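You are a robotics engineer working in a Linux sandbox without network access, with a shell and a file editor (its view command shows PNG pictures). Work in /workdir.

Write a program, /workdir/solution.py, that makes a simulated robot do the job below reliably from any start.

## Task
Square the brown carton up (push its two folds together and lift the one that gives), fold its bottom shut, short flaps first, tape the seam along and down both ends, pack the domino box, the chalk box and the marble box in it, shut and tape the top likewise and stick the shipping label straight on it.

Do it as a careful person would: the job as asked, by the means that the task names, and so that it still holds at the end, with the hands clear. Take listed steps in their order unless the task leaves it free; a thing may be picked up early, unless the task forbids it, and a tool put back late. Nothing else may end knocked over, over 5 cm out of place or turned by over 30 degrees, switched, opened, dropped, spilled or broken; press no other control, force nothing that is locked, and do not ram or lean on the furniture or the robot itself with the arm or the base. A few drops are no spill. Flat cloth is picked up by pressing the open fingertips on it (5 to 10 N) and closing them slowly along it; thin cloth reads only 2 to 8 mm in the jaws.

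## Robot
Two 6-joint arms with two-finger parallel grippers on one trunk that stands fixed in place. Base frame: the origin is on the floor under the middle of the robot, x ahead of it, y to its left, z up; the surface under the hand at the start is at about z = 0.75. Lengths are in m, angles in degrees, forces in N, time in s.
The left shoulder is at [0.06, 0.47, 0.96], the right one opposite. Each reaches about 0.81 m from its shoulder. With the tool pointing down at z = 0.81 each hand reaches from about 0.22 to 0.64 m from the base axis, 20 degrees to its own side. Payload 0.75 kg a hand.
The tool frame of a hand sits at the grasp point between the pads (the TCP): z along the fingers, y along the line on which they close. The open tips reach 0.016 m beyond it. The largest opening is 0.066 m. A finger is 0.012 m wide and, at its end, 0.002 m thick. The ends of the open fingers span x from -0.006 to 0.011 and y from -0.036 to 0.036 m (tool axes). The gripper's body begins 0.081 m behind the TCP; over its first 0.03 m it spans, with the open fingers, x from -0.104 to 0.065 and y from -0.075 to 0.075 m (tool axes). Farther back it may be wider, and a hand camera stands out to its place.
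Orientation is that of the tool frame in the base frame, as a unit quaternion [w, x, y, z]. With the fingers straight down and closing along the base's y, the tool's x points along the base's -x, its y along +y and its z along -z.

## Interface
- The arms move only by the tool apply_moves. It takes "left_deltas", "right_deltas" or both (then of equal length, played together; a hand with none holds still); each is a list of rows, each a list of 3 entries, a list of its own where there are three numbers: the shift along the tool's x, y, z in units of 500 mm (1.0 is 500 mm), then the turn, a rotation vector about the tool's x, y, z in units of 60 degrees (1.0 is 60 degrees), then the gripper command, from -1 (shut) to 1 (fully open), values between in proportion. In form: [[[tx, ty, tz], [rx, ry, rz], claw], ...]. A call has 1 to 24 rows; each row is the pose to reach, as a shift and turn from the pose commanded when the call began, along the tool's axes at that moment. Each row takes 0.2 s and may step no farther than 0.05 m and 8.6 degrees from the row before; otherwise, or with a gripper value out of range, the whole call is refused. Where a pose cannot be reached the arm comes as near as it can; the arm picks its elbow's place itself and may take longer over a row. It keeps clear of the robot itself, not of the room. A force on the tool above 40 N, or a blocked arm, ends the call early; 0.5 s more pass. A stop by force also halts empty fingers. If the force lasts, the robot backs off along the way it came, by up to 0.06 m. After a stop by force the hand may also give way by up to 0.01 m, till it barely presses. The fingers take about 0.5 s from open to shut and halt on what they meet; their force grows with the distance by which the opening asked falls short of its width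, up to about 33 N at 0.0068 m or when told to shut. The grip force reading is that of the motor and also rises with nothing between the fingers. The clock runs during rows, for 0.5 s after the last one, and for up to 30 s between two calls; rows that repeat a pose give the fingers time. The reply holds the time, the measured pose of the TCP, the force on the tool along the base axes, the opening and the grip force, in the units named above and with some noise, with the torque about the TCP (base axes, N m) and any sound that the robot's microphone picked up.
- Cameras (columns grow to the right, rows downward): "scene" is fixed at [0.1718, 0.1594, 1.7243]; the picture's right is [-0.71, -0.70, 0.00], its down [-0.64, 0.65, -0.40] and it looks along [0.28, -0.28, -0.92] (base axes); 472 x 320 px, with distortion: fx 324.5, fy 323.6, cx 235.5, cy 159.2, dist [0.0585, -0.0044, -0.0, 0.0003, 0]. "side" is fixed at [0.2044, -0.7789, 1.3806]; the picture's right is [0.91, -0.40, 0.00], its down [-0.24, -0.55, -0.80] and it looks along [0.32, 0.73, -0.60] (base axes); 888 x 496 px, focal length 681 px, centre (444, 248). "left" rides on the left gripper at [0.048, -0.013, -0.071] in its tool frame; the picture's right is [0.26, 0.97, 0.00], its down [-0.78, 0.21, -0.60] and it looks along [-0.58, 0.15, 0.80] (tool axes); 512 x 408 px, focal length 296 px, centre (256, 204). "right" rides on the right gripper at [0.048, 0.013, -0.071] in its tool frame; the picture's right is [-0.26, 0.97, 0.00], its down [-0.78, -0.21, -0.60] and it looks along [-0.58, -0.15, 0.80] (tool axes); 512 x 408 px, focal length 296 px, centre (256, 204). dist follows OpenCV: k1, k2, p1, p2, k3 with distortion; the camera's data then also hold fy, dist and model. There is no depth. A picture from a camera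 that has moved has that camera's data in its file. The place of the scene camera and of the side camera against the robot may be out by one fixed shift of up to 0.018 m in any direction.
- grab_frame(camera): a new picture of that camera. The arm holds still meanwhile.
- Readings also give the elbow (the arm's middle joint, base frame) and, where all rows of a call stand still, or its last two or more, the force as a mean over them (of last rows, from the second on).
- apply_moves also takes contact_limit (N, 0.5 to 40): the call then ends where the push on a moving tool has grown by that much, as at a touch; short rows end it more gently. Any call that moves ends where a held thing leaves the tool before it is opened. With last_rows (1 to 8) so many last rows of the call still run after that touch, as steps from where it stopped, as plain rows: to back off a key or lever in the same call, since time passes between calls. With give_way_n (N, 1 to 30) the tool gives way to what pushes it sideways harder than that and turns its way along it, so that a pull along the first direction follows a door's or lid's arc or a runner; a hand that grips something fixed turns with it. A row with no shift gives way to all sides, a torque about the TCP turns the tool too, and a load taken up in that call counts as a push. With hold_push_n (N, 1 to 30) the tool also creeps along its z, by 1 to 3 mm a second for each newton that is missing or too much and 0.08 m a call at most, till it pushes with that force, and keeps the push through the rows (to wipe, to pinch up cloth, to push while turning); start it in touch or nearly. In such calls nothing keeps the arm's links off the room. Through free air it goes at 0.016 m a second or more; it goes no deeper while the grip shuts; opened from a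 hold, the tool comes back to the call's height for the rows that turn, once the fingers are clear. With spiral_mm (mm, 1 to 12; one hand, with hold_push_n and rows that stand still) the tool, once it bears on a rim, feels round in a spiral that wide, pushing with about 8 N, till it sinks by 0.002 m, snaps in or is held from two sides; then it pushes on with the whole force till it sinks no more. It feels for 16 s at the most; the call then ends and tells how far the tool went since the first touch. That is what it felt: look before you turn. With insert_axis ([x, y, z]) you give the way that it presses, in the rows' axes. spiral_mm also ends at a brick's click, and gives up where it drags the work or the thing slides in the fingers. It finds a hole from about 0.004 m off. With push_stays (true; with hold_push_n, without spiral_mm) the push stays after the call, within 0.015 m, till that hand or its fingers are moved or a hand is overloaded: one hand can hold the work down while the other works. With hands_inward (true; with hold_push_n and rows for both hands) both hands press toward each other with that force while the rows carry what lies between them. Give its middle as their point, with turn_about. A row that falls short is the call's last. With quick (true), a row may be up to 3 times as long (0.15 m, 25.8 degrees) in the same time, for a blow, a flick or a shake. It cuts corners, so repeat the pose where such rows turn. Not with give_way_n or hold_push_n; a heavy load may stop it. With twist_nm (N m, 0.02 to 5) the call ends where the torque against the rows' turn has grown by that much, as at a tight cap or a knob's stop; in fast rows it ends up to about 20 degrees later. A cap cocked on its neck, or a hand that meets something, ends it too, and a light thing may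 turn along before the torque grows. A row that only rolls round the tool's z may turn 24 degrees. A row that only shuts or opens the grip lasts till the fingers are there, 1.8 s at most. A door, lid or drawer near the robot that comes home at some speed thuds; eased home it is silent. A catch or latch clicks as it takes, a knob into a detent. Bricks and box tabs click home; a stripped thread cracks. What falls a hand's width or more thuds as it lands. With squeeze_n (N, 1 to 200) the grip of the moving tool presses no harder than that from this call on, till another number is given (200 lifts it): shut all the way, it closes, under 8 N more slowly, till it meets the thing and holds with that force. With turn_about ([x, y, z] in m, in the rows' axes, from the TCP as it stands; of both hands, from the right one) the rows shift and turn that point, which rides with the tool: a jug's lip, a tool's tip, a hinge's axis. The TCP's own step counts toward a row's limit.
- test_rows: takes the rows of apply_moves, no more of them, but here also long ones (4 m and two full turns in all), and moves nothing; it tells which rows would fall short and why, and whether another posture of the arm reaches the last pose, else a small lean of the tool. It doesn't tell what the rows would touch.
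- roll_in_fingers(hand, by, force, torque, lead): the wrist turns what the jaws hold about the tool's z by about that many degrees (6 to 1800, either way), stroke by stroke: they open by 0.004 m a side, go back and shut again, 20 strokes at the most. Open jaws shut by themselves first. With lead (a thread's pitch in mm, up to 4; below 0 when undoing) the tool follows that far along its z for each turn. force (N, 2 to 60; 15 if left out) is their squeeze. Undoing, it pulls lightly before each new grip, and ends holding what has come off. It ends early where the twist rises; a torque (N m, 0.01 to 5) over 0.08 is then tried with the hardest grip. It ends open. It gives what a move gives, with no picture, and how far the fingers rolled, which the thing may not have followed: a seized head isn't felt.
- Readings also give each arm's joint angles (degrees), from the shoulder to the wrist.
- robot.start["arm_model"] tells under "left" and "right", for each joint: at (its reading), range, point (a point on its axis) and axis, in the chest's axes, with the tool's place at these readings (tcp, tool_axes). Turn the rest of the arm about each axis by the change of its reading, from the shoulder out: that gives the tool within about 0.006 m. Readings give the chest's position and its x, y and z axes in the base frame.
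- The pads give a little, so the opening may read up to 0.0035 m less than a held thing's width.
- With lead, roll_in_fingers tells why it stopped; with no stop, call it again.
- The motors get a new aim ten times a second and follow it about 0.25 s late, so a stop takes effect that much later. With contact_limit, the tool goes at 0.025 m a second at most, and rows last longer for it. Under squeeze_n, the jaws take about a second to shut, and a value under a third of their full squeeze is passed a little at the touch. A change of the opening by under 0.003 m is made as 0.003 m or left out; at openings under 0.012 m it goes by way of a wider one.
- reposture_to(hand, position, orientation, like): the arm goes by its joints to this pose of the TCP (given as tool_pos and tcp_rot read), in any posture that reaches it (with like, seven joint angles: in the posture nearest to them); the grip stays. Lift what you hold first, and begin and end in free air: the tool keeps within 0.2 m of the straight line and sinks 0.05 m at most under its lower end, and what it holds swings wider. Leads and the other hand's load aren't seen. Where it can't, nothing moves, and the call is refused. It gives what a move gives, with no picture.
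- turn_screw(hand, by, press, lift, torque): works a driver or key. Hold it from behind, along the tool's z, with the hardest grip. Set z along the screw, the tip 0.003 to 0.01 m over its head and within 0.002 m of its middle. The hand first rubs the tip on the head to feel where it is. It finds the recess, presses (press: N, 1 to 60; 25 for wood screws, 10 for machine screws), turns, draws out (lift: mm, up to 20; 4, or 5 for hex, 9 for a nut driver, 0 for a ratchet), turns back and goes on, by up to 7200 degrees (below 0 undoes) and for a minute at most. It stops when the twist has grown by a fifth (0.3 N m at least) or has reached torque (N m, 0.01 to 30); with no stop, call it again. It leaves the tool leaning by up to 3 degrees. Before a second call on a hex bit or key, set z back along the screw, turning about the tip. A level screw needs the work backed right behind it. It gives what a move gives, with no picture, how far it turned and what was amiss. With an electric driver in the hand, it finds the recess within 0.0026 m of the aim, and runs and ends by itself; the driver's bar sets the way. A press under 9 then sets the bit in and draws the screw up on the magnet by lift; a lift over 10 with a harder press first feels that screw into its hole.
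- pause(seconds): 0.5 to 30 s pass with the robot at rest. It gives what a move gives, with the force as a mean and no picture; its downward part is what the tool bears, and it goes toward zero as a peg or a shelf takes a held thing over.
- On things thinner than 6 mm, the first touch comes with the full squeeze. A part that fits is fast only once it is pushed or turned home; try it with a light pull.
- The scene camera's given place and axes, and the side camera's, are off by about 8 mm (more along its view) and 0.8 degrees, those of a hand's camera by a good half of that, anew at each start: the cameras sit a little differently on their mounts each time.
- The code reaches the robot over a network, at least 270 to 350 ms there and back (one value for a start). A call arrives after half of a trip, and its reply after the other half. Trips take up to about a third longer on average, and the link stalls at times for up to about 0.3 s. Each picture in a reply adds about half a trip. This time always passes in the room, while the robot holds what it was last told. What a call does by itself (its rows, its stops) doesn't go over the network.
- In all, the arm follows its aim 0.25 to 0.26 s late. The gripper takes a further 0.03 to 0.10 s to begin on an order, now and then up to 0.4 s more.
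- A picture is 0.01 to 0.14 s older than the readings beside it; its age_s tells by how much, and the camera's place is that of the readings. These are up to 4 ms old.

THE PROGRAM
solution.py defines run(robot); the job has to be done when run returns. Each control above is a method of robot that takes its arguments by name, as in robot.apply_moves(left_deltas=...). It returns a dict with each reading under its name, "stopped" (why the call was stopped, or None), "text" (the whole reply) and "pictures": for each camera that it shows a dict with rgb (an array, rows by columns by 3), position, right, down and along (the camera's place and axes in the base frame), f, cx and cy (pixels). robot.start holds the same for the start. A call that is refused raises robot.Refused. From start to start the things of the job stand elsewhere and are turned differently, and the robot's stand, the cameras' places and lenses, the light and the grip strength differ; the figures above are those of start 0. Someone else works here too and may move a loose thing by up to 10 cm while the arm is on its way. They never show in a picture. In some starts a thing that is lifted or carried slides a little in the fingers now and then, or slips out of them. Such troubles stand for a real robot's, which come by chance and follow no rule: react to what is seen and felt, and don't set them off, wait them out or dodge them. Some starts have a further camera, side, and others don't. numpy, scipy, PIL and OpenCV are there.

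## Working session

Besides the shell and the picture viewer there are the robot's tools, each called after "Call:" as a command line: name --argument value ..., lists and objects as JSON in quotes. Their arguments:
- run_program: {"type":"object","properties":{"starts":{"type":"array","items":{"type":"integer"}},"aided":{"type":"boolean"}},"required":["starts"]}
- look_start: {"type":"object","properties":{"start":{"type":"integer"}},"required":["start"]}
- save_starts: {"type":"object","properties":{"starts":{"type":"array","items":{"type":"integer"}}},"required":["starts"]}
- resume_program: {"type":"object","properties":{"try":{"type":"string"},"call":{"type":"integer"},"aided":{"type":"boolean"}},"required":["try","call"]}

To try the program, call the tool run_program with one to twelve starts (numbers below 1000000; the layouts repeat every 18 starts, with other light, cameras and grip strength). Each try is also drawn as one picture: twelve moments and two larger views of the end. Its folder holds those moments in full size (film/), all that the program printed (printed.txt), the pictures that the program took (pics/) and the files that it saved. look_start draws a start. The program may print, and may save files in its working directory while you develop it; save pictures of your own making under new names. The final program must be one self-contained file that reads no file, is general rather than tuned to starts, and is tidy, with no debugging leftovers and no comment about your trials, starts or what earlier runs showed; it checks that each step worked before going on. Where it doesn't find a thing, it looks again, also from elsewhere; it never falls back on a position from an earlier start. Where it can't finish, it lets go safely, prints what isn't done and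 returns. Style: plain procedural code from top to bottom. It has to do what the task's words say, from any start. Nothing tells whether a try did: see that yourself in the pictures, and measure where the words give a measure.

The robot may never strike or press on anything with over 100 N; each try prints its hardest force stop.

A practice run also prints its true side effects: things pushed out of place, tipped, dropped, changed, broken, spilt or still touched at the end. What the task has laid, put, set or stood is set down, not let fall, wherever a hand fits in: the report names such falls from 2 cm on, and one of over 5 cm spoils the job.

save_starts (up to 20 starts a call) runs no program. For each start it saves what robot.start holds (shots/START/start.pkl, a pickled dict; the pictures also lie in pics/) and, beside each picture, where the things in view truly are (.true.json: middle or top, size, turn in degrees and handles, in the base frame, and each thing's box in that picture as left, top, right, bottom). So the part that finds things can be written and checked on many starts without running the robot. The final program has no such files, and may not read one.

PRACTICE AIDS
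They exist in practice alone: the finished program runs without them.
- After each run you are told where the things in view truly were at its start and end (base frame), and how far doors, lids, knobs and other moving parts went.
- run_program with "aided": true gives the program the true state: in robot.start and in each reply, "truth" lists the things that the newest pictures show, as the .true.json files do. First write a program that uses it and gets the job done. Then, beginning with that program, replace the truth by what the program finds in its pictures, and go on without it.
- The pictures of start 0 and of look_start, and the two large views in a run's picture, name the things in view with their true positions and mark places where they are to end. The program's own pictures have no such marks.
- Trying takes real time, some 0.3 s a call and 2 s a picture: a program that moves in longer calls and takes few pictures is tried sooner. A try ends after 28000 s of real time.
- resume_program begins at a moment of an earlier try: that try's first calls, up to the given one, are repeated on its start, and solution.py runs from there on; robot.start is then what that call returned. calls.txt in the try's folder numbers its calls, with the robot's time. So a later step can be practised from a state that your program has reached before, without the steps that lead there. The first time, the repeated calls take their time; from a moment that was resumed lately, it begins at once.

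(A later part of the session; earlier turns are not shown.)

```bash
cd /workdir && ls && ls dev src && cat dev/e30.py && cat dev/dbg.py
```

```text
__pycache__
dev
pics
runs
shots
solution.py
src
start0
v
dev:
ba1.py
ba2.py
ba3.py
crop.py
dbg.py
design.py
dry.py
e1.py
e10.py
e11.py
e12.py
e13.py
e14.py
e15.py
e16.py
e17.py
e18.py
e19.py
e2.py
e20.py
e21.py
e22.py
e23.py
e24.py
e25.py
e26.py
e27.py
e28.py
e29.py
e3.py
e30.py
e4.py
e5.py
e6.py
e7.py
e8.py
e9.py
kin.py
lay.py
lib0.py
mk.sh
mont.py
mosaic0.py
t.py
u.py
vis0.py

src:
a_base.py
b_calib.py
c_room.py
def edge_press(hinge,out,back,phi,pitch,s):
    R=axes_zx(-back*sind(pitch)-Z*cosd(pitch),-Z)
    at=on_flap(hinge,out,max(phi,0),0.075,0.002)+out*0.075*sind(max(-phi,0))+Z*0.005*ramp(-phi,0,15)
    push=(-Z*5-out*1.5*(1-ramp(phi,45,70)))*ramp(phi,-5,22)
    return (*placed(at,R,(0.008+0.3*s,0,TIP-s)),-1.0,push)
def run(robot):
    resume(robot,'043_start1','held'); C,t,w=seam()
    RH=axes_zy(leaning(t,w,-20,-15),t)
    def both(u,up,dw=0,F=0): return (*placed(C+t*u+w*(0.010+dw)+Z*(0.049+up),RH,(0.0025,0.034,TIP)),1.0,-Z*F)
    flapA=lambda phi: edge_press(C+w*0.0765+Z*0.0505+t*0.085,w,unit(w+t*0.65),phi,90-14*ramp(phi,45,70),0.022)
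    flapB=lambda phi: edge_press(C-w*0.0765+Z*0.0505+t*0.09,-w,unit(w+t*0.65),phi,57+14*ramp(phi,45,85),0.035)
    move(left=flapA(-20),step=0.015)
    arcs(lambda phi: dict(left=flapA(phi)),-20,55,4,hold=1); show('A55'); carton()
    if flaps().get('fbo',50)<38: return
    move(right=both(0.04,0.05,-0.008),step=0.01); move(right=both(0.02,0.11,-0.01)); carton()
    arcs(lambda phi: dict(left=flapA(phi)),55,86,4,hold=1); show('A','l'); carton(); side()
    if flaps().get('fbo',90)<78: return
    C,t,w=seam()
    RV=axes_zy(leaning(t,w,-15,-10),t); onA=(*placed(C-t*0.07+w*0.035+Z*0.0523,RV,(0.0025,0,TIP)),-1.0)
    move(right=raised(onA,Z*0.09)); move(right=raised(onA,Z*0.008),step=0.02); move(right=(*onA,-Z*11),step=0.003,hold=1); show('onA','r'); carton(); mark('A')
    shift('left',Z*0.12)
    move(left=raised(flapB(-10),Z*0.03)); move(left=flapB(-10),step=0.01); qs()
    arcs(lambda phi: dict(left=flapB(phi)),-10,50,4,hold=1); show('B50','l'); carton()
    arcs(lambda phi: dict(left=flapB(phi)),50,90,4); shift('left',0*Z,-Z*10,hold=1); show('B'); carton(); side()
    shift('right',Z*0.12-w*0.05); show('alone','l'); carton(); side(); mark('B')


# ---- dev only
import pickle, os, time
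np.set_printoptions(precision=4, suppress=True, linewidth=170)
DBG={'n':0,'T':{},'quiet':False}
START=int(os.getcwd().split('start')[-1]) if 'start' in os.getcwd() else -1
_call=call; _picture=picture
def call(name,**kw):
    r=_call(name,**kw); DBG['n']+=1
    if r.get('truth'):
        DBG['now']={t['name']:t for t in r['truth']}; DBG['T'].update(DBG['now'])
    if 'time' in r:
        extra=[l for l in r['text'].split('\n') if not l.startswith(('time','left_','right_','chest','left joints','right joints','stops so far'))]
        if extra and not DBG['quiet']: print('   >>',DBG['n'],[e[:150] for e in extra])
    return r
_play=play
def play(tracks,**o):
    ok=_play(tracks,**o)
    if ok:
        with open('log.pkl','ab') as f: pickle.dump({h:dict(q=read_joints(h),c=inverse(h,*S[h]['command'],near=read_joints(h)),F=S['read'][h+'_wrist_force'],T=S['read'][h+'_torque'],off=S[h]['offset']) for h in HANDS},f)
    return ok
def picture(hand):
    s=_picture(hand); pickle.dump(dict(s,n=DBG['n'],truth=DBG.get('now')),open('shot_%03d.pkl'%DBG['n'],'wb')); return s
def mark(name):
    print('MARK',name,'call',DBG['n']); pickle.dump(({k:v for k,v in S.items() if k!='robot'},DBG),open(f'state_{name}.pkl','wb'))
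def resume(robot,run,name):
    a,b=pickle.load(open(f'/workdir/runs/{run}/state_{name}.pkl','rb')); S.update(a); DBG.update(b); S['robot']=robot
    for h in HANDS:
        if 'push' not in S[h]: empty(h); S[h]['push']=np.zeros(3)
def truth_start(robot):
    DBG['now']={t['name']:t for t in robot.start.get('truth') or []}; DBG['T'].update(DBG['now'])
def show(tag='',hands='lr'):
    for h in HANDS:
        if h[0] in hands:
            p,R=pose(h); a=aim(h)
            print(DBG['n'],tag,h[0],np.round(p*1000).astype(int),'err',np.round((p-a[0])*1000,1),np.round(turn_of(R@a[1].T),1),'F',S['read'][h+'_wrist_force'],'gap',gap(h),S['read']['stopped'] or '')
def carton(tag=''):
    T=DBG['now']; s=' '.join(''.join(w[:2] for w in n.split()[2:])+'=%.0f'%t['now'] for n,t in sorted(T.items()) if 'now' in t)
    c=T.get('brown carton'); print('    carton',tag,(c['centre'],c['yaw'],c['tilt']) if c else None,s)
def side(): call('grab_frame',camera='side' if 'side' in DBG.get('cams',['side']) else 'scene')
def fixcal():
    for h in HANDS: S[h]['friction']=np.ones(6)
def look_pose(hand,eye,target,down):
    Rc=axes_zy(np.array(target)-np.array(eye),np.array(down,float))@turn([-10,0,0]); R=Rc@S[hand]['mount'][1].T
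    return np.array(eye)-R@S[hand]['mount'][0],R
DOWN=np.diag([-1.,1,-1])
def A(*v): return np.array(v,float)
def ctruth(T=None):
    """front wall centre, axes (u,v,w), theta, flaps from whatever truth parts are listed"""
    T=T or DBG['now']; P={n[13:]:t for n,t in T.items() if n.startswith('brown carton ') and 'pivot' in t}
    w=[P[n]['now'] for n in('left wall','right wall') if n in P]+[180-P[n]['now'] for n in('back wall',) if n in P]
    t=w[0] if w else DBG.get('theta',90); DBG['theta']=t
    e=A(-cosd(t),0,sind(t)); n=A(sind(t),0,cosd(t)); a=A(.11,0,.0015); b=A(-.11,0,.0015); U,V=X,Y
    M={'left wall':(a+.15*e,-V),'right wall':(b,-V),'back wall':(b+.15*e,-V)}
    for end,s in(('bottom',-1),('top',1)):
        M[f'front {end} flap']=(s*.0505*V,-s*U); M[f'back {end} flap']=(b+.15*e+A(.11,0,.00175)+s*.0505*V,s*U)
        M[f'left {end} flap']=(a+.075*e+n*.00175+s*.047*V,-s*e); M[f'right {end} flap']=(b+.075*e-n*.00175+s*.047*V,s*e)
    ks=[k for k in P if k in M]
    if len(ks)<2: return None
    # (u,v,w) is left-handed: mirror v to fit
    F=A(1,-1,1); m=np.array([M[k][0]*F for k in ks]); d=np.array([P[k]['pivot'] for k in ks])
    H=(d-d.mean(0)).T@(m-m.mean(0))+0.01*sum(np.outer(P[k]['axis'],M[k][1]*F) for k in ks)
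    Uu,_,Vt=np.linalg.svd(H); R=Uu@np.diag([1,1,np.linalg.det(Uu@Vt)])@Vt
    return d.mean(0)-R@m.mean(0),R*F,t,{''.join(x[0] if x not in('back','bottom') else x[:2] for x in k.split()[:2]):P[k]['now'] for k in ks if 'flap' in k}
def carton(tag=''):
    c=ctruth()
    if c is None: print('    carton',tag,'not listed'); return
    O,R,t,f=c; mid=O+R@A(-.075*cosd(t),0,.075*sind(t)+.0015)
    print('    carton',tag,'mid',np.round(mid*1000).astype(int),'u',np.round(R[:,0],2),'v',np.round(R[:,1],2),'th %.1f'%t,' '.join('%s=%.0f'%kv for kv in sorted(f.items())))
ramp=lambda t,a,b: float(np.clip((t-a)/(b-a),0,1))
def cframe():
    O,R,t,f=ctruth(); return O+R@A(-.075*cosd(t),0,.075*sind(t)+.0015),np.column_stack([R[:,0],R[:,2],R[:,1]])
def qs(tag=''): print('    q',tag,[np.round(joints(h)).astype(int).tolist() for h in HANDS])
BOX=A(.1135,.0785,.1255)
def turned_path(C,K,C1,K1,lift=0.035,n=18):
    spin=turn_of(K1@K.T); out=[(C+Z*lift*f,K) for f in(.3,.65,1)]
    for f in np.linspace(0,1,n)[1:]:
        T=turn(spin*f)@K; c=C+(C1-C)*f; c[2]=.75+lift+np.abs(T[2])@BOX; out.append((c,T))
    return out
def short_pose(C,out,phi,yaw,r=0.05,lean=None):
    lean=30-16*ramp(phi,10,110) if lean is None else lean
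    hinge=C+out*0.1118+Z*0.047; d=Z*cosd(phi)-out*sind(phi); n=out*cosd(phi)+Z*sind(phi)
    z=-Z*cosd(lean)-out*sind(lean); R=turn(z*yaw)@axes_zx(z,-out)
    return (*placed(hinge+d*r+n*(0.002+0.004*abs(cosd(phi))),R,(0.002,0,TIP)),-1.0)
def arcs(P,a,b,d,**k):
    T=[P(x) for x in np.linspace(a,b,int(abs(b-a)/d)+1)[1:]]; follow(**{h:[t[h] for t in T] for h in T[0]},**k)
def seam():
    if 'fake' in DBG: return DBG['fake']
    C,K=cframe(); t=K[:,0]*np.sign(K[:,0]@heading(160)); t=unit(t*A(1,1,0)); return C,t,np.cross(t,Z)
def on_flap(hinge,out,phi,r,off):
    return hinge+(Z*cosd(phi)-out*sind(phi))*r+(out*cosd(phi)+Z*sind(phi))*off
def goto(h,P,*then):
    W=postures(h,[P,*then])
    if not W: raise Failed(f'no posture {h} '+str([[(lambda q:None if q is None else np.round(q).astype(int).tolist())(inverse(h,x[0],x[1],near=A(0,0,0,0,b,0))) for x in ([P,*then][::max(1,len(then)//4)])] for b in(900,-900)]))
    reposture(h,W[0][0]); move(**{h:P})
def raised(P,d): return (P[0]+d,*P[1:3])

def expect(C,t): pass
GA=-0.048
ROLLER=A(-(0.1415-GA),-0.0335,-0.004)
def gunR(n,t):
    a=-Z*cosd(n)+t*sind(n); b=-Z*sind(n)-t*cosd(n); return np.column_stack([-a,b,np.cross(-a,b)])
GUNPTS=np.array([(GA-a,b+0.017,z) for z in(-0.033,0.026) for a,b in [(.037+.0535*cosd(k),.009+.0535*sind(k)) for k in range(0,360,30)]+[(.1415+.012*cosd(k),-.0505+.012*sind(k)) for k in range(0,360,60)]+[(.13,-.0245),(0,-.035),(.07,-.05)]]+[(GA-a,b,z) for a in(-.153,-.12,-.09) for b in(-.012,.012) for z in(-.018,.01)])
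def gun():
    g=DBG['now'].get('red tape gun')
    if not g: print('   no gun'); return
    p,R=pose('right'); c=R.T@(g['centre']-p); hd=R.T@(g['handles'][0]-p); d=c-hd
    print('    gun in tool',np.round(c*1000),np.round(hd*1000),'pivot %.0f inplane %.0f'%(np.degrees(np.arctan2(d[2],-d[0])),np.degrees(np.arcsin(d[1]/norm(d)))-10.3),[n for n in DBG['now'] if 'tape' in n and 'gun' not in n])

def leaning(t,w,along,across): return unit(-t*np.tan(np.radians(along))-w*np.tan(np.radians(across))-Z)
def flaps(): return ctruth()[3] if S['robot'] else {}
def real(): return S['robot'] is not None
```

```bash
cd /workdir && cat src/a_base.py && cat dev/e29.py
```

```text
import cv2
import numpy as np
from scipy.spatial.distance import cdist
from scipy.spatial.transform import Rotation

HANDS = ('left', 'right')
X, Y, Z = np.eye(3)
S = {}          # what is known: the robot, its last readings, its calibration, the things


class Failed(Exception):
    """A step of the job that could not be done."""


# ---------------------------------------------------------------- geometry

def sind(a):
    return np.sin(np.radians(a))


def cosd(a):
    return np.cos(np.radians(a))


def norm(v):
    return float(np.linalg.norm(v))


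def unit(v):
    return np.asarray(v, float) / norm(v)


def wrap(a, period=360):
    return (a + period / 2) % period - period / 2


def heading(a):
    return np.array([cosd(a), sind(a), 0.0])


def yaw_of(v):
    return float(np.degrees(np.arctan2(v[1], v[0])))


def turn(degrees):
    """Rotation matrix of a rotation vector in degrees."""
    return cv2.Rodrigues(np.radians(np.array(degrees, float)))[0]


def turn_of(R):
    return np.degrees(Rotation.from_matrix(R).as_rotvec())


def axes_zy(z, y):
    """Tool axes with the fingers along z, closing as near along y as can be."""
    z = unit(z)
    y = unit(y - z * np.dot(y, z))
    return np.column_stack([np.cross(y, z), y, z])


def axes_zx(z, x):
    z = unit(z)
    x = unit(x - z * np.dot(x, z))
    return np.column_stack([x, np.cross(z, x), z])


def placed(point, R, offset):
    """The tool pose that brings the tool's point `offset` to `point`."""
    return point - R @ np.asarray(offset, float), R


# ---------------------------------------------------------------- the arms

LIMITS = np.array([[-175, 175], [-104, 70], [2, 178], [-175, 175], [-105, 126], [-175, 175]], float)
STIFFNESS = np.array([3.7, 3.7, 3.7, 0.9, 1.7, 0.18])      # N m for a degree
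UPPER, FORE, HAND, BEND = 0.30594, 0.3, 0.1997, 11.31
SIDE = {'left': -1, 'right': 1}
TIP = 0.016


def about_z(a):
    c, s = cosd(a), sind(a)
    return np.array([[c, -s, 0], [s, c, 0], [0, 0, 1.0]])


def about_y(a):
    c, s = cosd(a), sind(a)
    return np.array([[c, 0, s], [0, 1.0, 0], [-s, 0, c]])


def shoulder(hand):
    return np.array([0.06, -SIDE[hand] * 0.47, 0.96])


def links(hand, q):
    """Elbow, wrist, TCP and tool axes at the joint angles q."""
    s = SIDE[hand]
    A = about_z(s * q[0])
    B = A @ about_y(q[1] + q[2])
    R = B @ about_z(s * q[3]) @ about_y(q[4]) @ about_z(s * q[5])
    elbow = shoulder(hand) + A @ about_y(q[1] + BEND)[:, 2] * UPPER
    wrist = elbow + B[:, 2] * FORE
    return elbow, wrist, wrist + R[:, 2] * HAND, R


def forward(hand, q):
    return links(hand, q)[2:]


def inverse(hand, p, R, near=None, margin=0.0):
    """Joint angles for a tool pose, in the posture nearest to `near`; None if there are none."""
    s = SIDE[hand]
    d = p - R[:, 2] * HAND - shoulder(hand)
    reach = norm(d)
    if not 0.1 < reach < UPPER + FORE - 0.002 - margin * 0.002:
        return None
    azimuth = yaw_of(d)
    down = np.degrees(np.arccos(d[2] / reach))
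    q2 = down - BEND - np.degrees(np.arccos((UPPER ** 2 + reach ** 2 - FORE ** 2) / (2 * UPPER * reach)))
    pitch = down + np.degrees(np.arccos((FORE ** 2 + reach ** 2 - UPPER ** 2) / (2 * FORE * reach)))
    W = (about_z(azimuth) @ about_y(pitch)).T @ R
    found = []
    for f in (1, -1):
        q = np.array([s * azimuth, q2, pitch - q2, s * yaw_of(f * W[:, 2]),
                      f * np.degrees(np.arccos(np.clip(W[2, 2], -1, 1))), s * yaw_of([-f * W[2, 0], f * W[2, 1]])])
        if (q >= LIMITS[:, 0] + margin).all() and (q <= LIMITS[:, 1] - margin).all():
            found.append(q)
    near = np.array([30, 0, 90, 0, 90, 0]) if near is None else near
    return min(found, key=lambda q: np.abs(q - near).sum()) if found else None


def read_pose(hand):
    w, x, y, z = S['read'][hand + '_tcp_rot']
    return np.array(S['read'][hand + '_tool_pos']), Rotation.from_quat([x, y, z, w]).as_matrix()


def read_joints(hand):
    coarse = np.delete(S['read'][hand + '_joint angles'], 2)
    fine = inverse(hand, *read_pose(hand), near=coarse)
    return coarse if fine is None or np.abs(fine - coarse).max() > 0.5 else fine


def joints(hand):
    """The true joint angles: the readings plus their calibrated offsets."""
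    return read_joints(hand) + S[hand]['offset']


def pose(hand):
    return forward(hand, joints(hand))


def aim(hand):
    """What the hand was last told: position, axes, grip and push."""
    return (*forward(hand, S[hand]['aim']), S[hand]['grip'], S[hand]['push'])


def gap(hand):
    return S['read'][hand + '_finger_gap']


def claw(width):
    return float(np.clip(2 * width / 0.066 - 1, -1, 1))


def call(name, **arguments):
    reply = getattr(S['robot'], name)(**arguments)
    if 'time' in reply:
        S['read'] = reply
    return reply


def trailing(hand, q, way):
    """How far the soft joints stay behind their command when they move in the senses `way`."""
    elbow, wrist, tcp, _ = links(hand, q)
    out = heading(SIDE[hand] * q[0])
    load = 9.81 * np.dot(0.85 * elbow + 0.99 * wrist + 0.36 * tcp - 2.2 * shoulder(hand), out)
    friction = np.array([0.17, 0.1 + 0.16 * load, 0.32, 0.23, 0.29, 0.23]) * S[hand]['friction']
    return friction * way + np.array([0, -0.06 - 0.17 * load, -0.5, 0.05, 0.12, 0])


def yielding(hand, q, forces):
    """How far the soft joints give way where the hand exerts forces: a list of (force, its point in tool axes)."""
    elbow, wrist, tcp, R = links(hand, q)
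    s = SIDE[hand]
    across, fore = about_z(s * q[0])[:, 1], unit(wrist - elbow)
    axes = np.array([s * Z, across, across, s * fore, turn(fore * s * q[3]) @ across, s * R[:, 2]])
    origins = np.array([shoulder(hand), shoulder(hand), elbow, wrist, wrist, wrist])
    return sum((axes * np.cross(tcp + R @ point - origins, force)).sum(1) for force, point in forces) / STIFFNESS


def sync(hand):
    """Command the pose where the arm stands, so that the commanded pose is known exactly."""
    reading = S['read']
    S[hand].update(command=read_pose(hand), aim=joints(hand), way=np.zeros(6), push=np.zeros(3))
    try:
        call('reposture_to', hand=hand, position=list(reading[hand + '_tool_pos']),
             orientation=list(reading[hand + '_tcp_rot']), like=list(reading[hand + '_joint angles']))
    except S['robot'].Refused:
        pass


def rows_of(hand, commands):
    p0, R0 = S[hand]['command']
    return [[(R0.T @ (p - p0) / 0.5).tolist(), (turn_of(R0.T @ R) / 60).tolist(), float(g)] for p, R, g in commands]


def empty(hand):
    """Note that a hand holds nothing and pushes with its fingertips."""
    S[hand].update(point=np.array([0, 0, TIP]), weight=(np.zeros(3), np.zeros(3)), load=None)


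def play(tracks, **options):
    """Run lists of (true joint angles, grip, push) for one or both arms. False if the robot stopped early."""
    commands = {hand: [] for hand in tracks}
    last = {hand: S[hand]['command'] for hand in tracks}
    for hand in tracks:
        S[hand]['aim'] = joints(hand)
    for k in range(max(len(track) for track in tracks.values())):
        goal, parts = {}, 1
        for hand, track in tracks.items():
            q, grip, push = track[min(k, len(track) - 1)]
            arm = S[hand]
            arm['way'] = np.clip(arm['way'] + (q - arm['aim']) / 0.25, -1, 1)
            arm.update(aim=q, grip=grip, push=push)
            given = yielding(hand, q, [(push, arm['point']), arm['weight']])
            p, R = forward(hand, q - arm['offset'] + trailing(hand, q, arm['way']) + given)
            goal[hand] = p, turn_of(last[hand][1].T @ R)
            parts = max(parts, int(norm(p - last[hand][0]) / 0.049) + 1, int(norm(goal[hand][1]) / 8.4) + 1)
        for hand, (p, spin) in goal.items():
            p0, R0 = last[hand]
            commands[hand] += [(p0 + (p - p0) * i / parts, R0 @ turn(spin * i / parts), S[hand]['grip'])
                               for i in range(1, parts + 1)]
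            last[hand] = commands[hand][-1][:2]
    for k in range(0, len(commands[hand]), 24):
        reply = call('apply_moves', **{h + '_deltas': rows_of(h, c[k:k + 24]) for h, c in commands.items()}, **options)
        for hand in tracks:
            S[hand]['command'] = commands[hand][k:k + 24][-1][:2]
        if reply['stopped'] or 'out of reach' in reply['text']:
            for hand in tracks:
                sync(hand)
            return False
    return True


def track_of(hand, poses):
    """Joint angles, grip and push along a list of (position, axes[, grip[, push]])."""
    q, grip, track = S[hand]['aim'], S[hand]['grip'], []
    for target in poses:
        q, before = inverse(hand, target[0], target[1], near=q), q
        if q is None or (track and np.abs(q - before).max() > 60):
            raise Failed(f'the {hand} hand cannot reach {np.round(target[0], 3)}')
        grip = target[2] if len(target) > 2 else grip
        track.append((q, grip, target[3] if len(target) > 3 else np.zeros(3)))
    return track


def follow(hold=0, left=None, right=None, **options):
    """Move along lists of poses, one for each row."""
    lists = {hand: poses for hand, poses in zip(HANDS, (left, right)) if poses}
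    return play({hand: track_of(hand, poses + poses[-1:] * hold) for hand, poses in lists.items()}, **options)


def between(a, b, count):
    """Poses from a to b. The grip is b's from the first; a push grows or fades on the way."""
    spin = turn_of(a[1].T @ b[1])
    pushes = [end[3] if len(end) > 3 else np.zeros(3) for end in (a, b)]
    return [(a[0] + (b[0] - a[0]) * f, a[1] @ turn(spin * f), *b[2:3],
             *([pushes[0] + (pushes[1] - pushes[0]) * f] if len(b) > 2 else [])) for f in np.arange(1, count + 1) / count]


def rows_needed(a, b, step):
    return int(max(norm(b[0] - a[0]) / step, norm(turn_of(a[1].T @ b[1])) / min(7, step * 250))) + 1


def move(left=None, right=None, step=0.035, **options):
    """Move one or both tools in a straight line to (position, axes[, grip])."""
    goals = {hand: goal for hand, goal in zip(HANDS, (left, right)) if goal is not None}
    count = max(rows_needed(aim(hand), goal, step) for hand, goal in goals.items())
    return follow(**{hand: between(aim(hand), goal, count) for hand, goal in goals.items()}, **options)


def shift(hand, by, push=None, **options):
    p, R, grip, _ = aim(hand)
    return move(**{hand: (p + by, R, grip, np.zeros(3) if push is None else push)}, **options)


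def set_grip(hand, grip, hold=2, **options):
    return play({hand: [(S[hand]['aim'], grip, S[hand]['push'])] * (1 + hold)}, **options)


def swing_joints(goals, step=0.04, **options):
    """Move by the joints to (joint angles, grip) for one or both arms."""
    count = 1
    for hand, (q, _) in goals.items():
        way = [forward(hand, S[hand]['aim'] + (q - S[hand]['aim']) * s) for s in np.linspace(0, 1, 11)]
        count = max(count, 1 + int(10 * max(max(norm(a[0] - b[0]) / step, norm(turn_of(a[1].T @ b[1])) / (190 * step))
                                            for a, b in zip(way, way[1:]))))
    return play({hand: [(S[hand]['aim'] + (q - S[hand]['aim']) * i / count, grip, np.zeros(3)) for i in range(1, count + 1)]
                 for hand, (q, grip) in goals.items()}, **options)


def swing(left=None, right=None, **options):
    goals = {hand: track_of(hand, [goal])[0][:2] for hand, goal in zip(HANDS, (left, right)) if goal is not None}
    return swing_joints(goals, **options)


def reposture(hand, q):
    """Let the robot take an arm to the true joint angles q by its own way, also into another posture."""
    arm = S[hand]
    told = q - arm['offset'] + trailing(hand, q, np.zeros(6)) + yielding(hand, q, [arm['weight']])
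    p, R = forward(hand, told)
    call('reposture_to', hand=hand, position=p.tolist(), like=np.insert(told, 2, 0).tolist(),
         orientation=np.roll(Rotation.from_matrix(R).as_quat(), 1).tolist())
    arm.update(command=(p, R), aim=q, way=np.zeros(6), push=np.zeros(3))
def edge_press(hinge,out,back,phi):
    pitch=90-13*ramp(phi,35,55)-25*ramp(phi,76,92); s=0.022-0.040*ramp(phi,48,76)
    R=axes_zx(-back*sind(pitch)-Z*cosd(pitch),-Z)
    at=on_flap(hinge,out,max(phi,0),0.075+min(s,0),0.002)+out*0.075*sind(max(-phi,0))+Z*0.005*ramp(-phi,0,15)
    push=(-Z*4.2-out*1.5*(1-ramp(phi,35,60)))*ramp(phi,-5,22)
    return (*placed(at,R,(0.008+0.3*max(s,0),0,TIP-max(s,0))),-1.0,push)
def run(robot):
    resume(robot,'036_start1','stand'); C,t,w=seam()
    def shortpush(out,phi): return -(out*cosd(phi)+Z*sind(phi))*3*ramp(phi,0,30)
    def right(phi):
        R=axes_zy(leaning(t,w,-8-12*ramp(phi,20,90),-15),t)
        return (*placed(on_flap(C-t*0.112+Z*0.047,-t,phi,0.056,0.002)+w*0.018,R,(0.0025,-0.033,TIP)),1.0,shortpush(-t,phi))
    RL=axes_zx(leaning(t,w,46,0),-Z)
    def left(phi):
        return (*placed(on_flap(C+t*0.112+Z*0.047,t,phi,0.056-0.016*ramp(phi,50,100),0.002)+w*0.018,RL,(0.007,0,TIP)),-1.0,shortpush(t,phi))
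    RH=axes_zy(leaning(t,w,-20,-15),t)
    def both(u,up,dw=0,F=0): return (*placed(C+t*u+w*(0.010+dw)+Z*(0.049+up),RH,(0.0025,0.034,TIP)),1.0,-Z*F)
    flapA=lambda phi: edge_press(C+w*0.0765+Z*0.0505+t*0.075,w,unit(w+t*0.5),phi)
    flapB=lambda phi: edge_press(C-w*0.0765+Z*0.0505-t*0.02,-w,unit(-w-t*0.4),phi)
    goto('right',raised(right(-15),Z*0.04),right(90),both(0.047,0)); goto('left',raised(left(-15),Z*0.05+t*0.02),left(90))
    P=lambda phi: dict(left=left(phi),right=right(phi))
    move(**P(-15),step=0.02)
    arcs(P,-15,50,5,hold=1); carton()
    if abs(ctruth()[2]-90)>6: return
    arcs(P,50,100,4,hold=1); show('100'); carton()
    move(right=both(0.030,0.004,0.004,3),step=0.005)
    move(right=both(0.047,-0.013,0,5.5),step=0.005,hold=1); show('both','r'); carton()
    move(left=raised(left(100),Z*0.09+t*0.07))
    goto('left',raised(flapA(-20),Z*0.04+w*0.01),*[flapA(k) for k in range(0,91,10)]); move(left=flapA(-20),step=0.015); carton(); mark('held')
    if min(flaps().get('lbo',90),flaps().get('rbo',90))<88: return
    arcs(lambda phi: dict(left=flapA(phi)),-20,28,4,hold=1); show('A28','l'); carton()
    arcs(lambda phi: dict(left=flapA(phi)),28,50,4,hold=1); show('A50'); carton(); side()
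    if flaps().get('fbo',50)<38: return
    move(right=both(0.04,0.05,-0.008),step=0.01); move(right=both(0.03,0.13,-0.04)); carton()
    arcs(lambda phi: dict(left=flapA(phi)),50,75,4,hold=1); show('A75','l'); carton()
    arcs(lambda phi: dict(left=flapA(phi)),75,90,3); shift('left',0*Z,-Z*9,hold=1); show('A','l'); carton(); mark('A')
    if flaps().get('fbo',90)<84: return
    C,t,w=seam()
    goto('right',raised(flapB(-20),Z*0.05-w*0.01),*[flapB(k) for k in range(0,91,10)]); move(right=flapB(-20),step=0.015)
    arcs(lambda phi: dict(right=flapB(phi)),-20,50,4,hold=1); show('B50','r'); carton()
    arcs(lambda phi: dict(right=flapB(phi)),50,90,4); shift('right',0*Z,-Z*6,hold=1); show('B'); carton(); side(); mark('B')
```

Call:
resume_program --try "043_start1" --call 93 --aided true

```text
start 1: the program ran to its end; ended at 203 s after 18 calls; force stops 0; side effects: parcel back bottom is still touched; parcel front bottom is still touched; picture: runs/044_start1/film.png
truly, at the start (base frame, m): domino box middle [0.273, 0.247, 0.773], turned -98.0 degrees; brown carton inside top [0.317, -0.008, 0.828], turned -90.0 degrees; chalk box middle [0.361, 0.214, 0.77], turned -91.0 degrees; marble box middle [0.375, 0.323, 0.778], turned -87.0 degrees; shipping label middle [0.487, 0.228, 0.831], turned -95.0 degrees; brown carton left wall middle [0.362, 0.027, 0.758], turned to 2.0 degrees (shut 90.0, open 0.0); brown carton front bottom flap middle [0.273, -0.009, 0.752], turned to 0.0 degrees (shut 90.0, open 0.0); brown carton left bottom flap middle [0.277, 0.027, 0.758], turned to 0.0 degrees (shut 90.0, open 0.0); brown carton back wall middle [0.363, -0.158, 0.761], turned to 178.0 degrees (shut 90.0, open 0.0); brown carton front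 top flap middle [0.451, -0.008, 0.752], turned to 0.0 degrees (shut 90.0, open 0.0); brown carton left top flap middle [0.447, 0.028, 0.758], turned to 0.0 degrees (shut 90.0, open 0.0); brown carton back bottom flap middle [0.274, -0.158, 0.761], turned to 0.0 degrees (shut 90.0, open 0.0); brown carton back top flap middle [0.452, -0.157, 0.761], turned to 0.0 degrees (shut 90.0, open 0.0); black packing board middle [0.391, 0.272, 0.753], turned -95.0 degrees; brown carton right wall middle [0.363, -0.193, 0.754], turned to 2.0 degrees (shut 90.0, open 0.0); brown carton right bottom flap middle [0.278, -0.194, 0.754], turned to -0.0 degrees (shut 90.0, open 0.0)
truly, at the end (base frame, m): brown carton middle [0.435, -0.06, 0.876], turned 152.0 degrees; domino box middle [0.273, 0.247, 0.773], turned -98.0 degrees; brown carton inside top [0.399, -0.128, 0.921], turned 152.0 degrees; chalk box middle [0.361, 0.214, 0.77], turned -91.0 degrees; marble box middle [0.375, 0.323, 0.778], turned -87.0 degrees; shipping label middle [0.487, 0.228, 0.831], turned -95.0 degrees; brown carton right bottom flap middle [0.332, -0.094, 0.923], turned to 89.9 degrees (shut 90.0, open 0.0); brown carton right wall middle [0.298, -0.076, 0.876], turned to 88.5 degrees (shut 90.0, open 0.0); brown carton back bottom flap middle [0.378, -0.161, 0.927], turned to 90.3 degrees (shut 90.0, open 0.0); brown carton front bottom flap middle [0.417, -0.094, 0.929], turned to 87.0 degrees (shut 90.0, open 0.0); brown carton back wall middle [0.36, -0.195, 0.876], turned to 91.5 degrees (shut 90.0, open 0.0); brown carton left bottom flap middle [0.463, -0.161, 0.923], turned to 89.9 degrees (shut 90.0, open 0.0); brown carton right top flap middle [0.298, -0.076, 0.792], turned to -0.0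 degrees (shut 90.0, open 0.0); brown carton back top flap middle [0.36, -0.195, 0.788], turned to 0.0 degrees (shut 90.0, open 0.0); brown carton front top flap middle [0.434, -0.061, 0.788], turned to 1.5 degrees (shut 90.0, open 0.0); brown carton left wall middle [0.496, -0.18, 0.876], turned to 88.5 degrees (shut 90.0, open 0.0)
truly, parts that move: brown carton left wall turns from 90 (shut) to 0 (open) degrees: 2 at the start, 2 to 90.1 on the way, 88.5 at the end; brown carton front bottom flap turns from 90 (shut) to 0 (open) degrees: 0 at the start, 0 to 87.6 on the way, 87 at the end; brown carton left bottom flap turns from 90 (shut) to 0 (open) degrees: 0 at the start, 0 to 102.2 on the way, 89.9 at the end; brown carton back wall turns from 90 (shut) to 0 (open) degrees: 178 at the start, 89.9 to 178 on the way, 91.5 at the end; brown carton front top flap turns from 90 (shut) to 0 (open) degrees: 0 at the start, -0.9 to 3.7 on the way, 1.5 at the end; brown carton left top flap turns from 90 (shut) to 0 (open) degrees: 0 at the start, 0 to 0 on the way, 0 at the end; brown carton back bottom flap turns from 90 (shut) to 0 (open) degrees: 0 at the start, -0.6 to 90.3 on the way, 90.3 at the end; brown carton back top flap turns from 90 (shut) to 0 (open) degrees: 0 at the start, -0.4 to 2.3 on the way, 0 at the end
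95 A55 l [338 -77 992] err [6.6 4.1 6.7] [-0.8  0.3  0.6] F [0.1, 10.5, 8.0] gap 0.0 
95 A55 r [ 394 -122  915] err [-1.4 -3.  -1.2] [-0.6 -0.4  1.1] F [0.1, -4.4, -2.1] gap 0.0652 
    carton  mid [ 397 -133  876] u [ 0.86 -0.5  -0.  ] v [-0.  0. -1.] th 88.0 babo=-1 bat=1 fbo=45 ft=-0 lbo=100 rbo=102 rt=-0
    carton  mid [ 399 -134  881] u [ 0.89 -0.45  0.05] v [ 0.04 -0.02 -1.  ] th 87.4 babo=-1 bat=2 fbo=46 ft=-1 lbo=89 rbo=84 rt=-0
98 A l [323 -96 943] err [-1.  -0.8 -4.2] [ 0.5 -0.4 -0.3] F [-3.3, 3.1, 8.8] gap 0.0 
    carton  mid [ 399 -128  883] u [ 0.88 -0.47  0.06] v [ 0.05 -0.03 -1.  ] th 87.4 babo=-1 bat=0 fbo=88 ft=4 lbo=90 rbo=89 rt=-0
102 onA r [ 482 -136  948] err [ 0.9 -4.1 -3.2] [-0.8 -0.   0.2] F [5.8, 2.8, 3.7] gap 0.0 
    carton  mid [ 398 -127  879] u [ 0.88 -0.47  0.02] v [ 0.02 -0.01 -1.  ] th 87.5 babo=-1 fbo=87 ft=3 lbo=90 lt=0 rbo=89 rt=-0
MARK A call 102
    q  [[68, 40, 55, 28, 32, -34], [32, 38, 56, 17, 86, -33]]
106 B50 l [ 308 -130 1003] err [-4.2 -0.2 13.8] [-1.1 -0.7 -0.6] F [2.0, -7.6, 7.1] gap 0.0 
    carton  mid [ 398 -120  876] u [ 0.86 -0.52  0.  ] v [ 0. -0. -1.] th 88.3 babo=28 bat=-0 fbo=83 ft=2 lbo=89 lt=0 rbo=89
108 B l [ 321 -109  941] err [-0.2  2.1 -6.1] [ 0.6 -0.1 -0.1] F [1.4, -3.3, 10.4] gap 0.0 
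108 B r [ 481 -137  947] err [ 0.5 -4.6 -3.5] [-0.7  0.1 -0. ] F [1.2, 0.7, 0.7] gap 0.0 
    carton  mid [ 397 -128  876] u [ 0.89 -0.46  0.  ] v [ 0. -0. -1.] th 88.5 babo=90 bat=0 fbo=87 lbo=90 lt=0 rbo=90 rt=-0
110 alone l [ 321 -109  940] err [-0.2  2.3 -6.3] [0.5 0.  0.1] F [2.1, -3.3, 12.1] gap 0.0 
    carton  mid [ 397 -128  876] u [ 0.89 -0.46 -0.  ] v [-0.  0. -1.] th 88.5 babo=90 bat=0 fbo=87 ft=2 lbo=90 rbo=90 rt=-0
MARK B call 111
```

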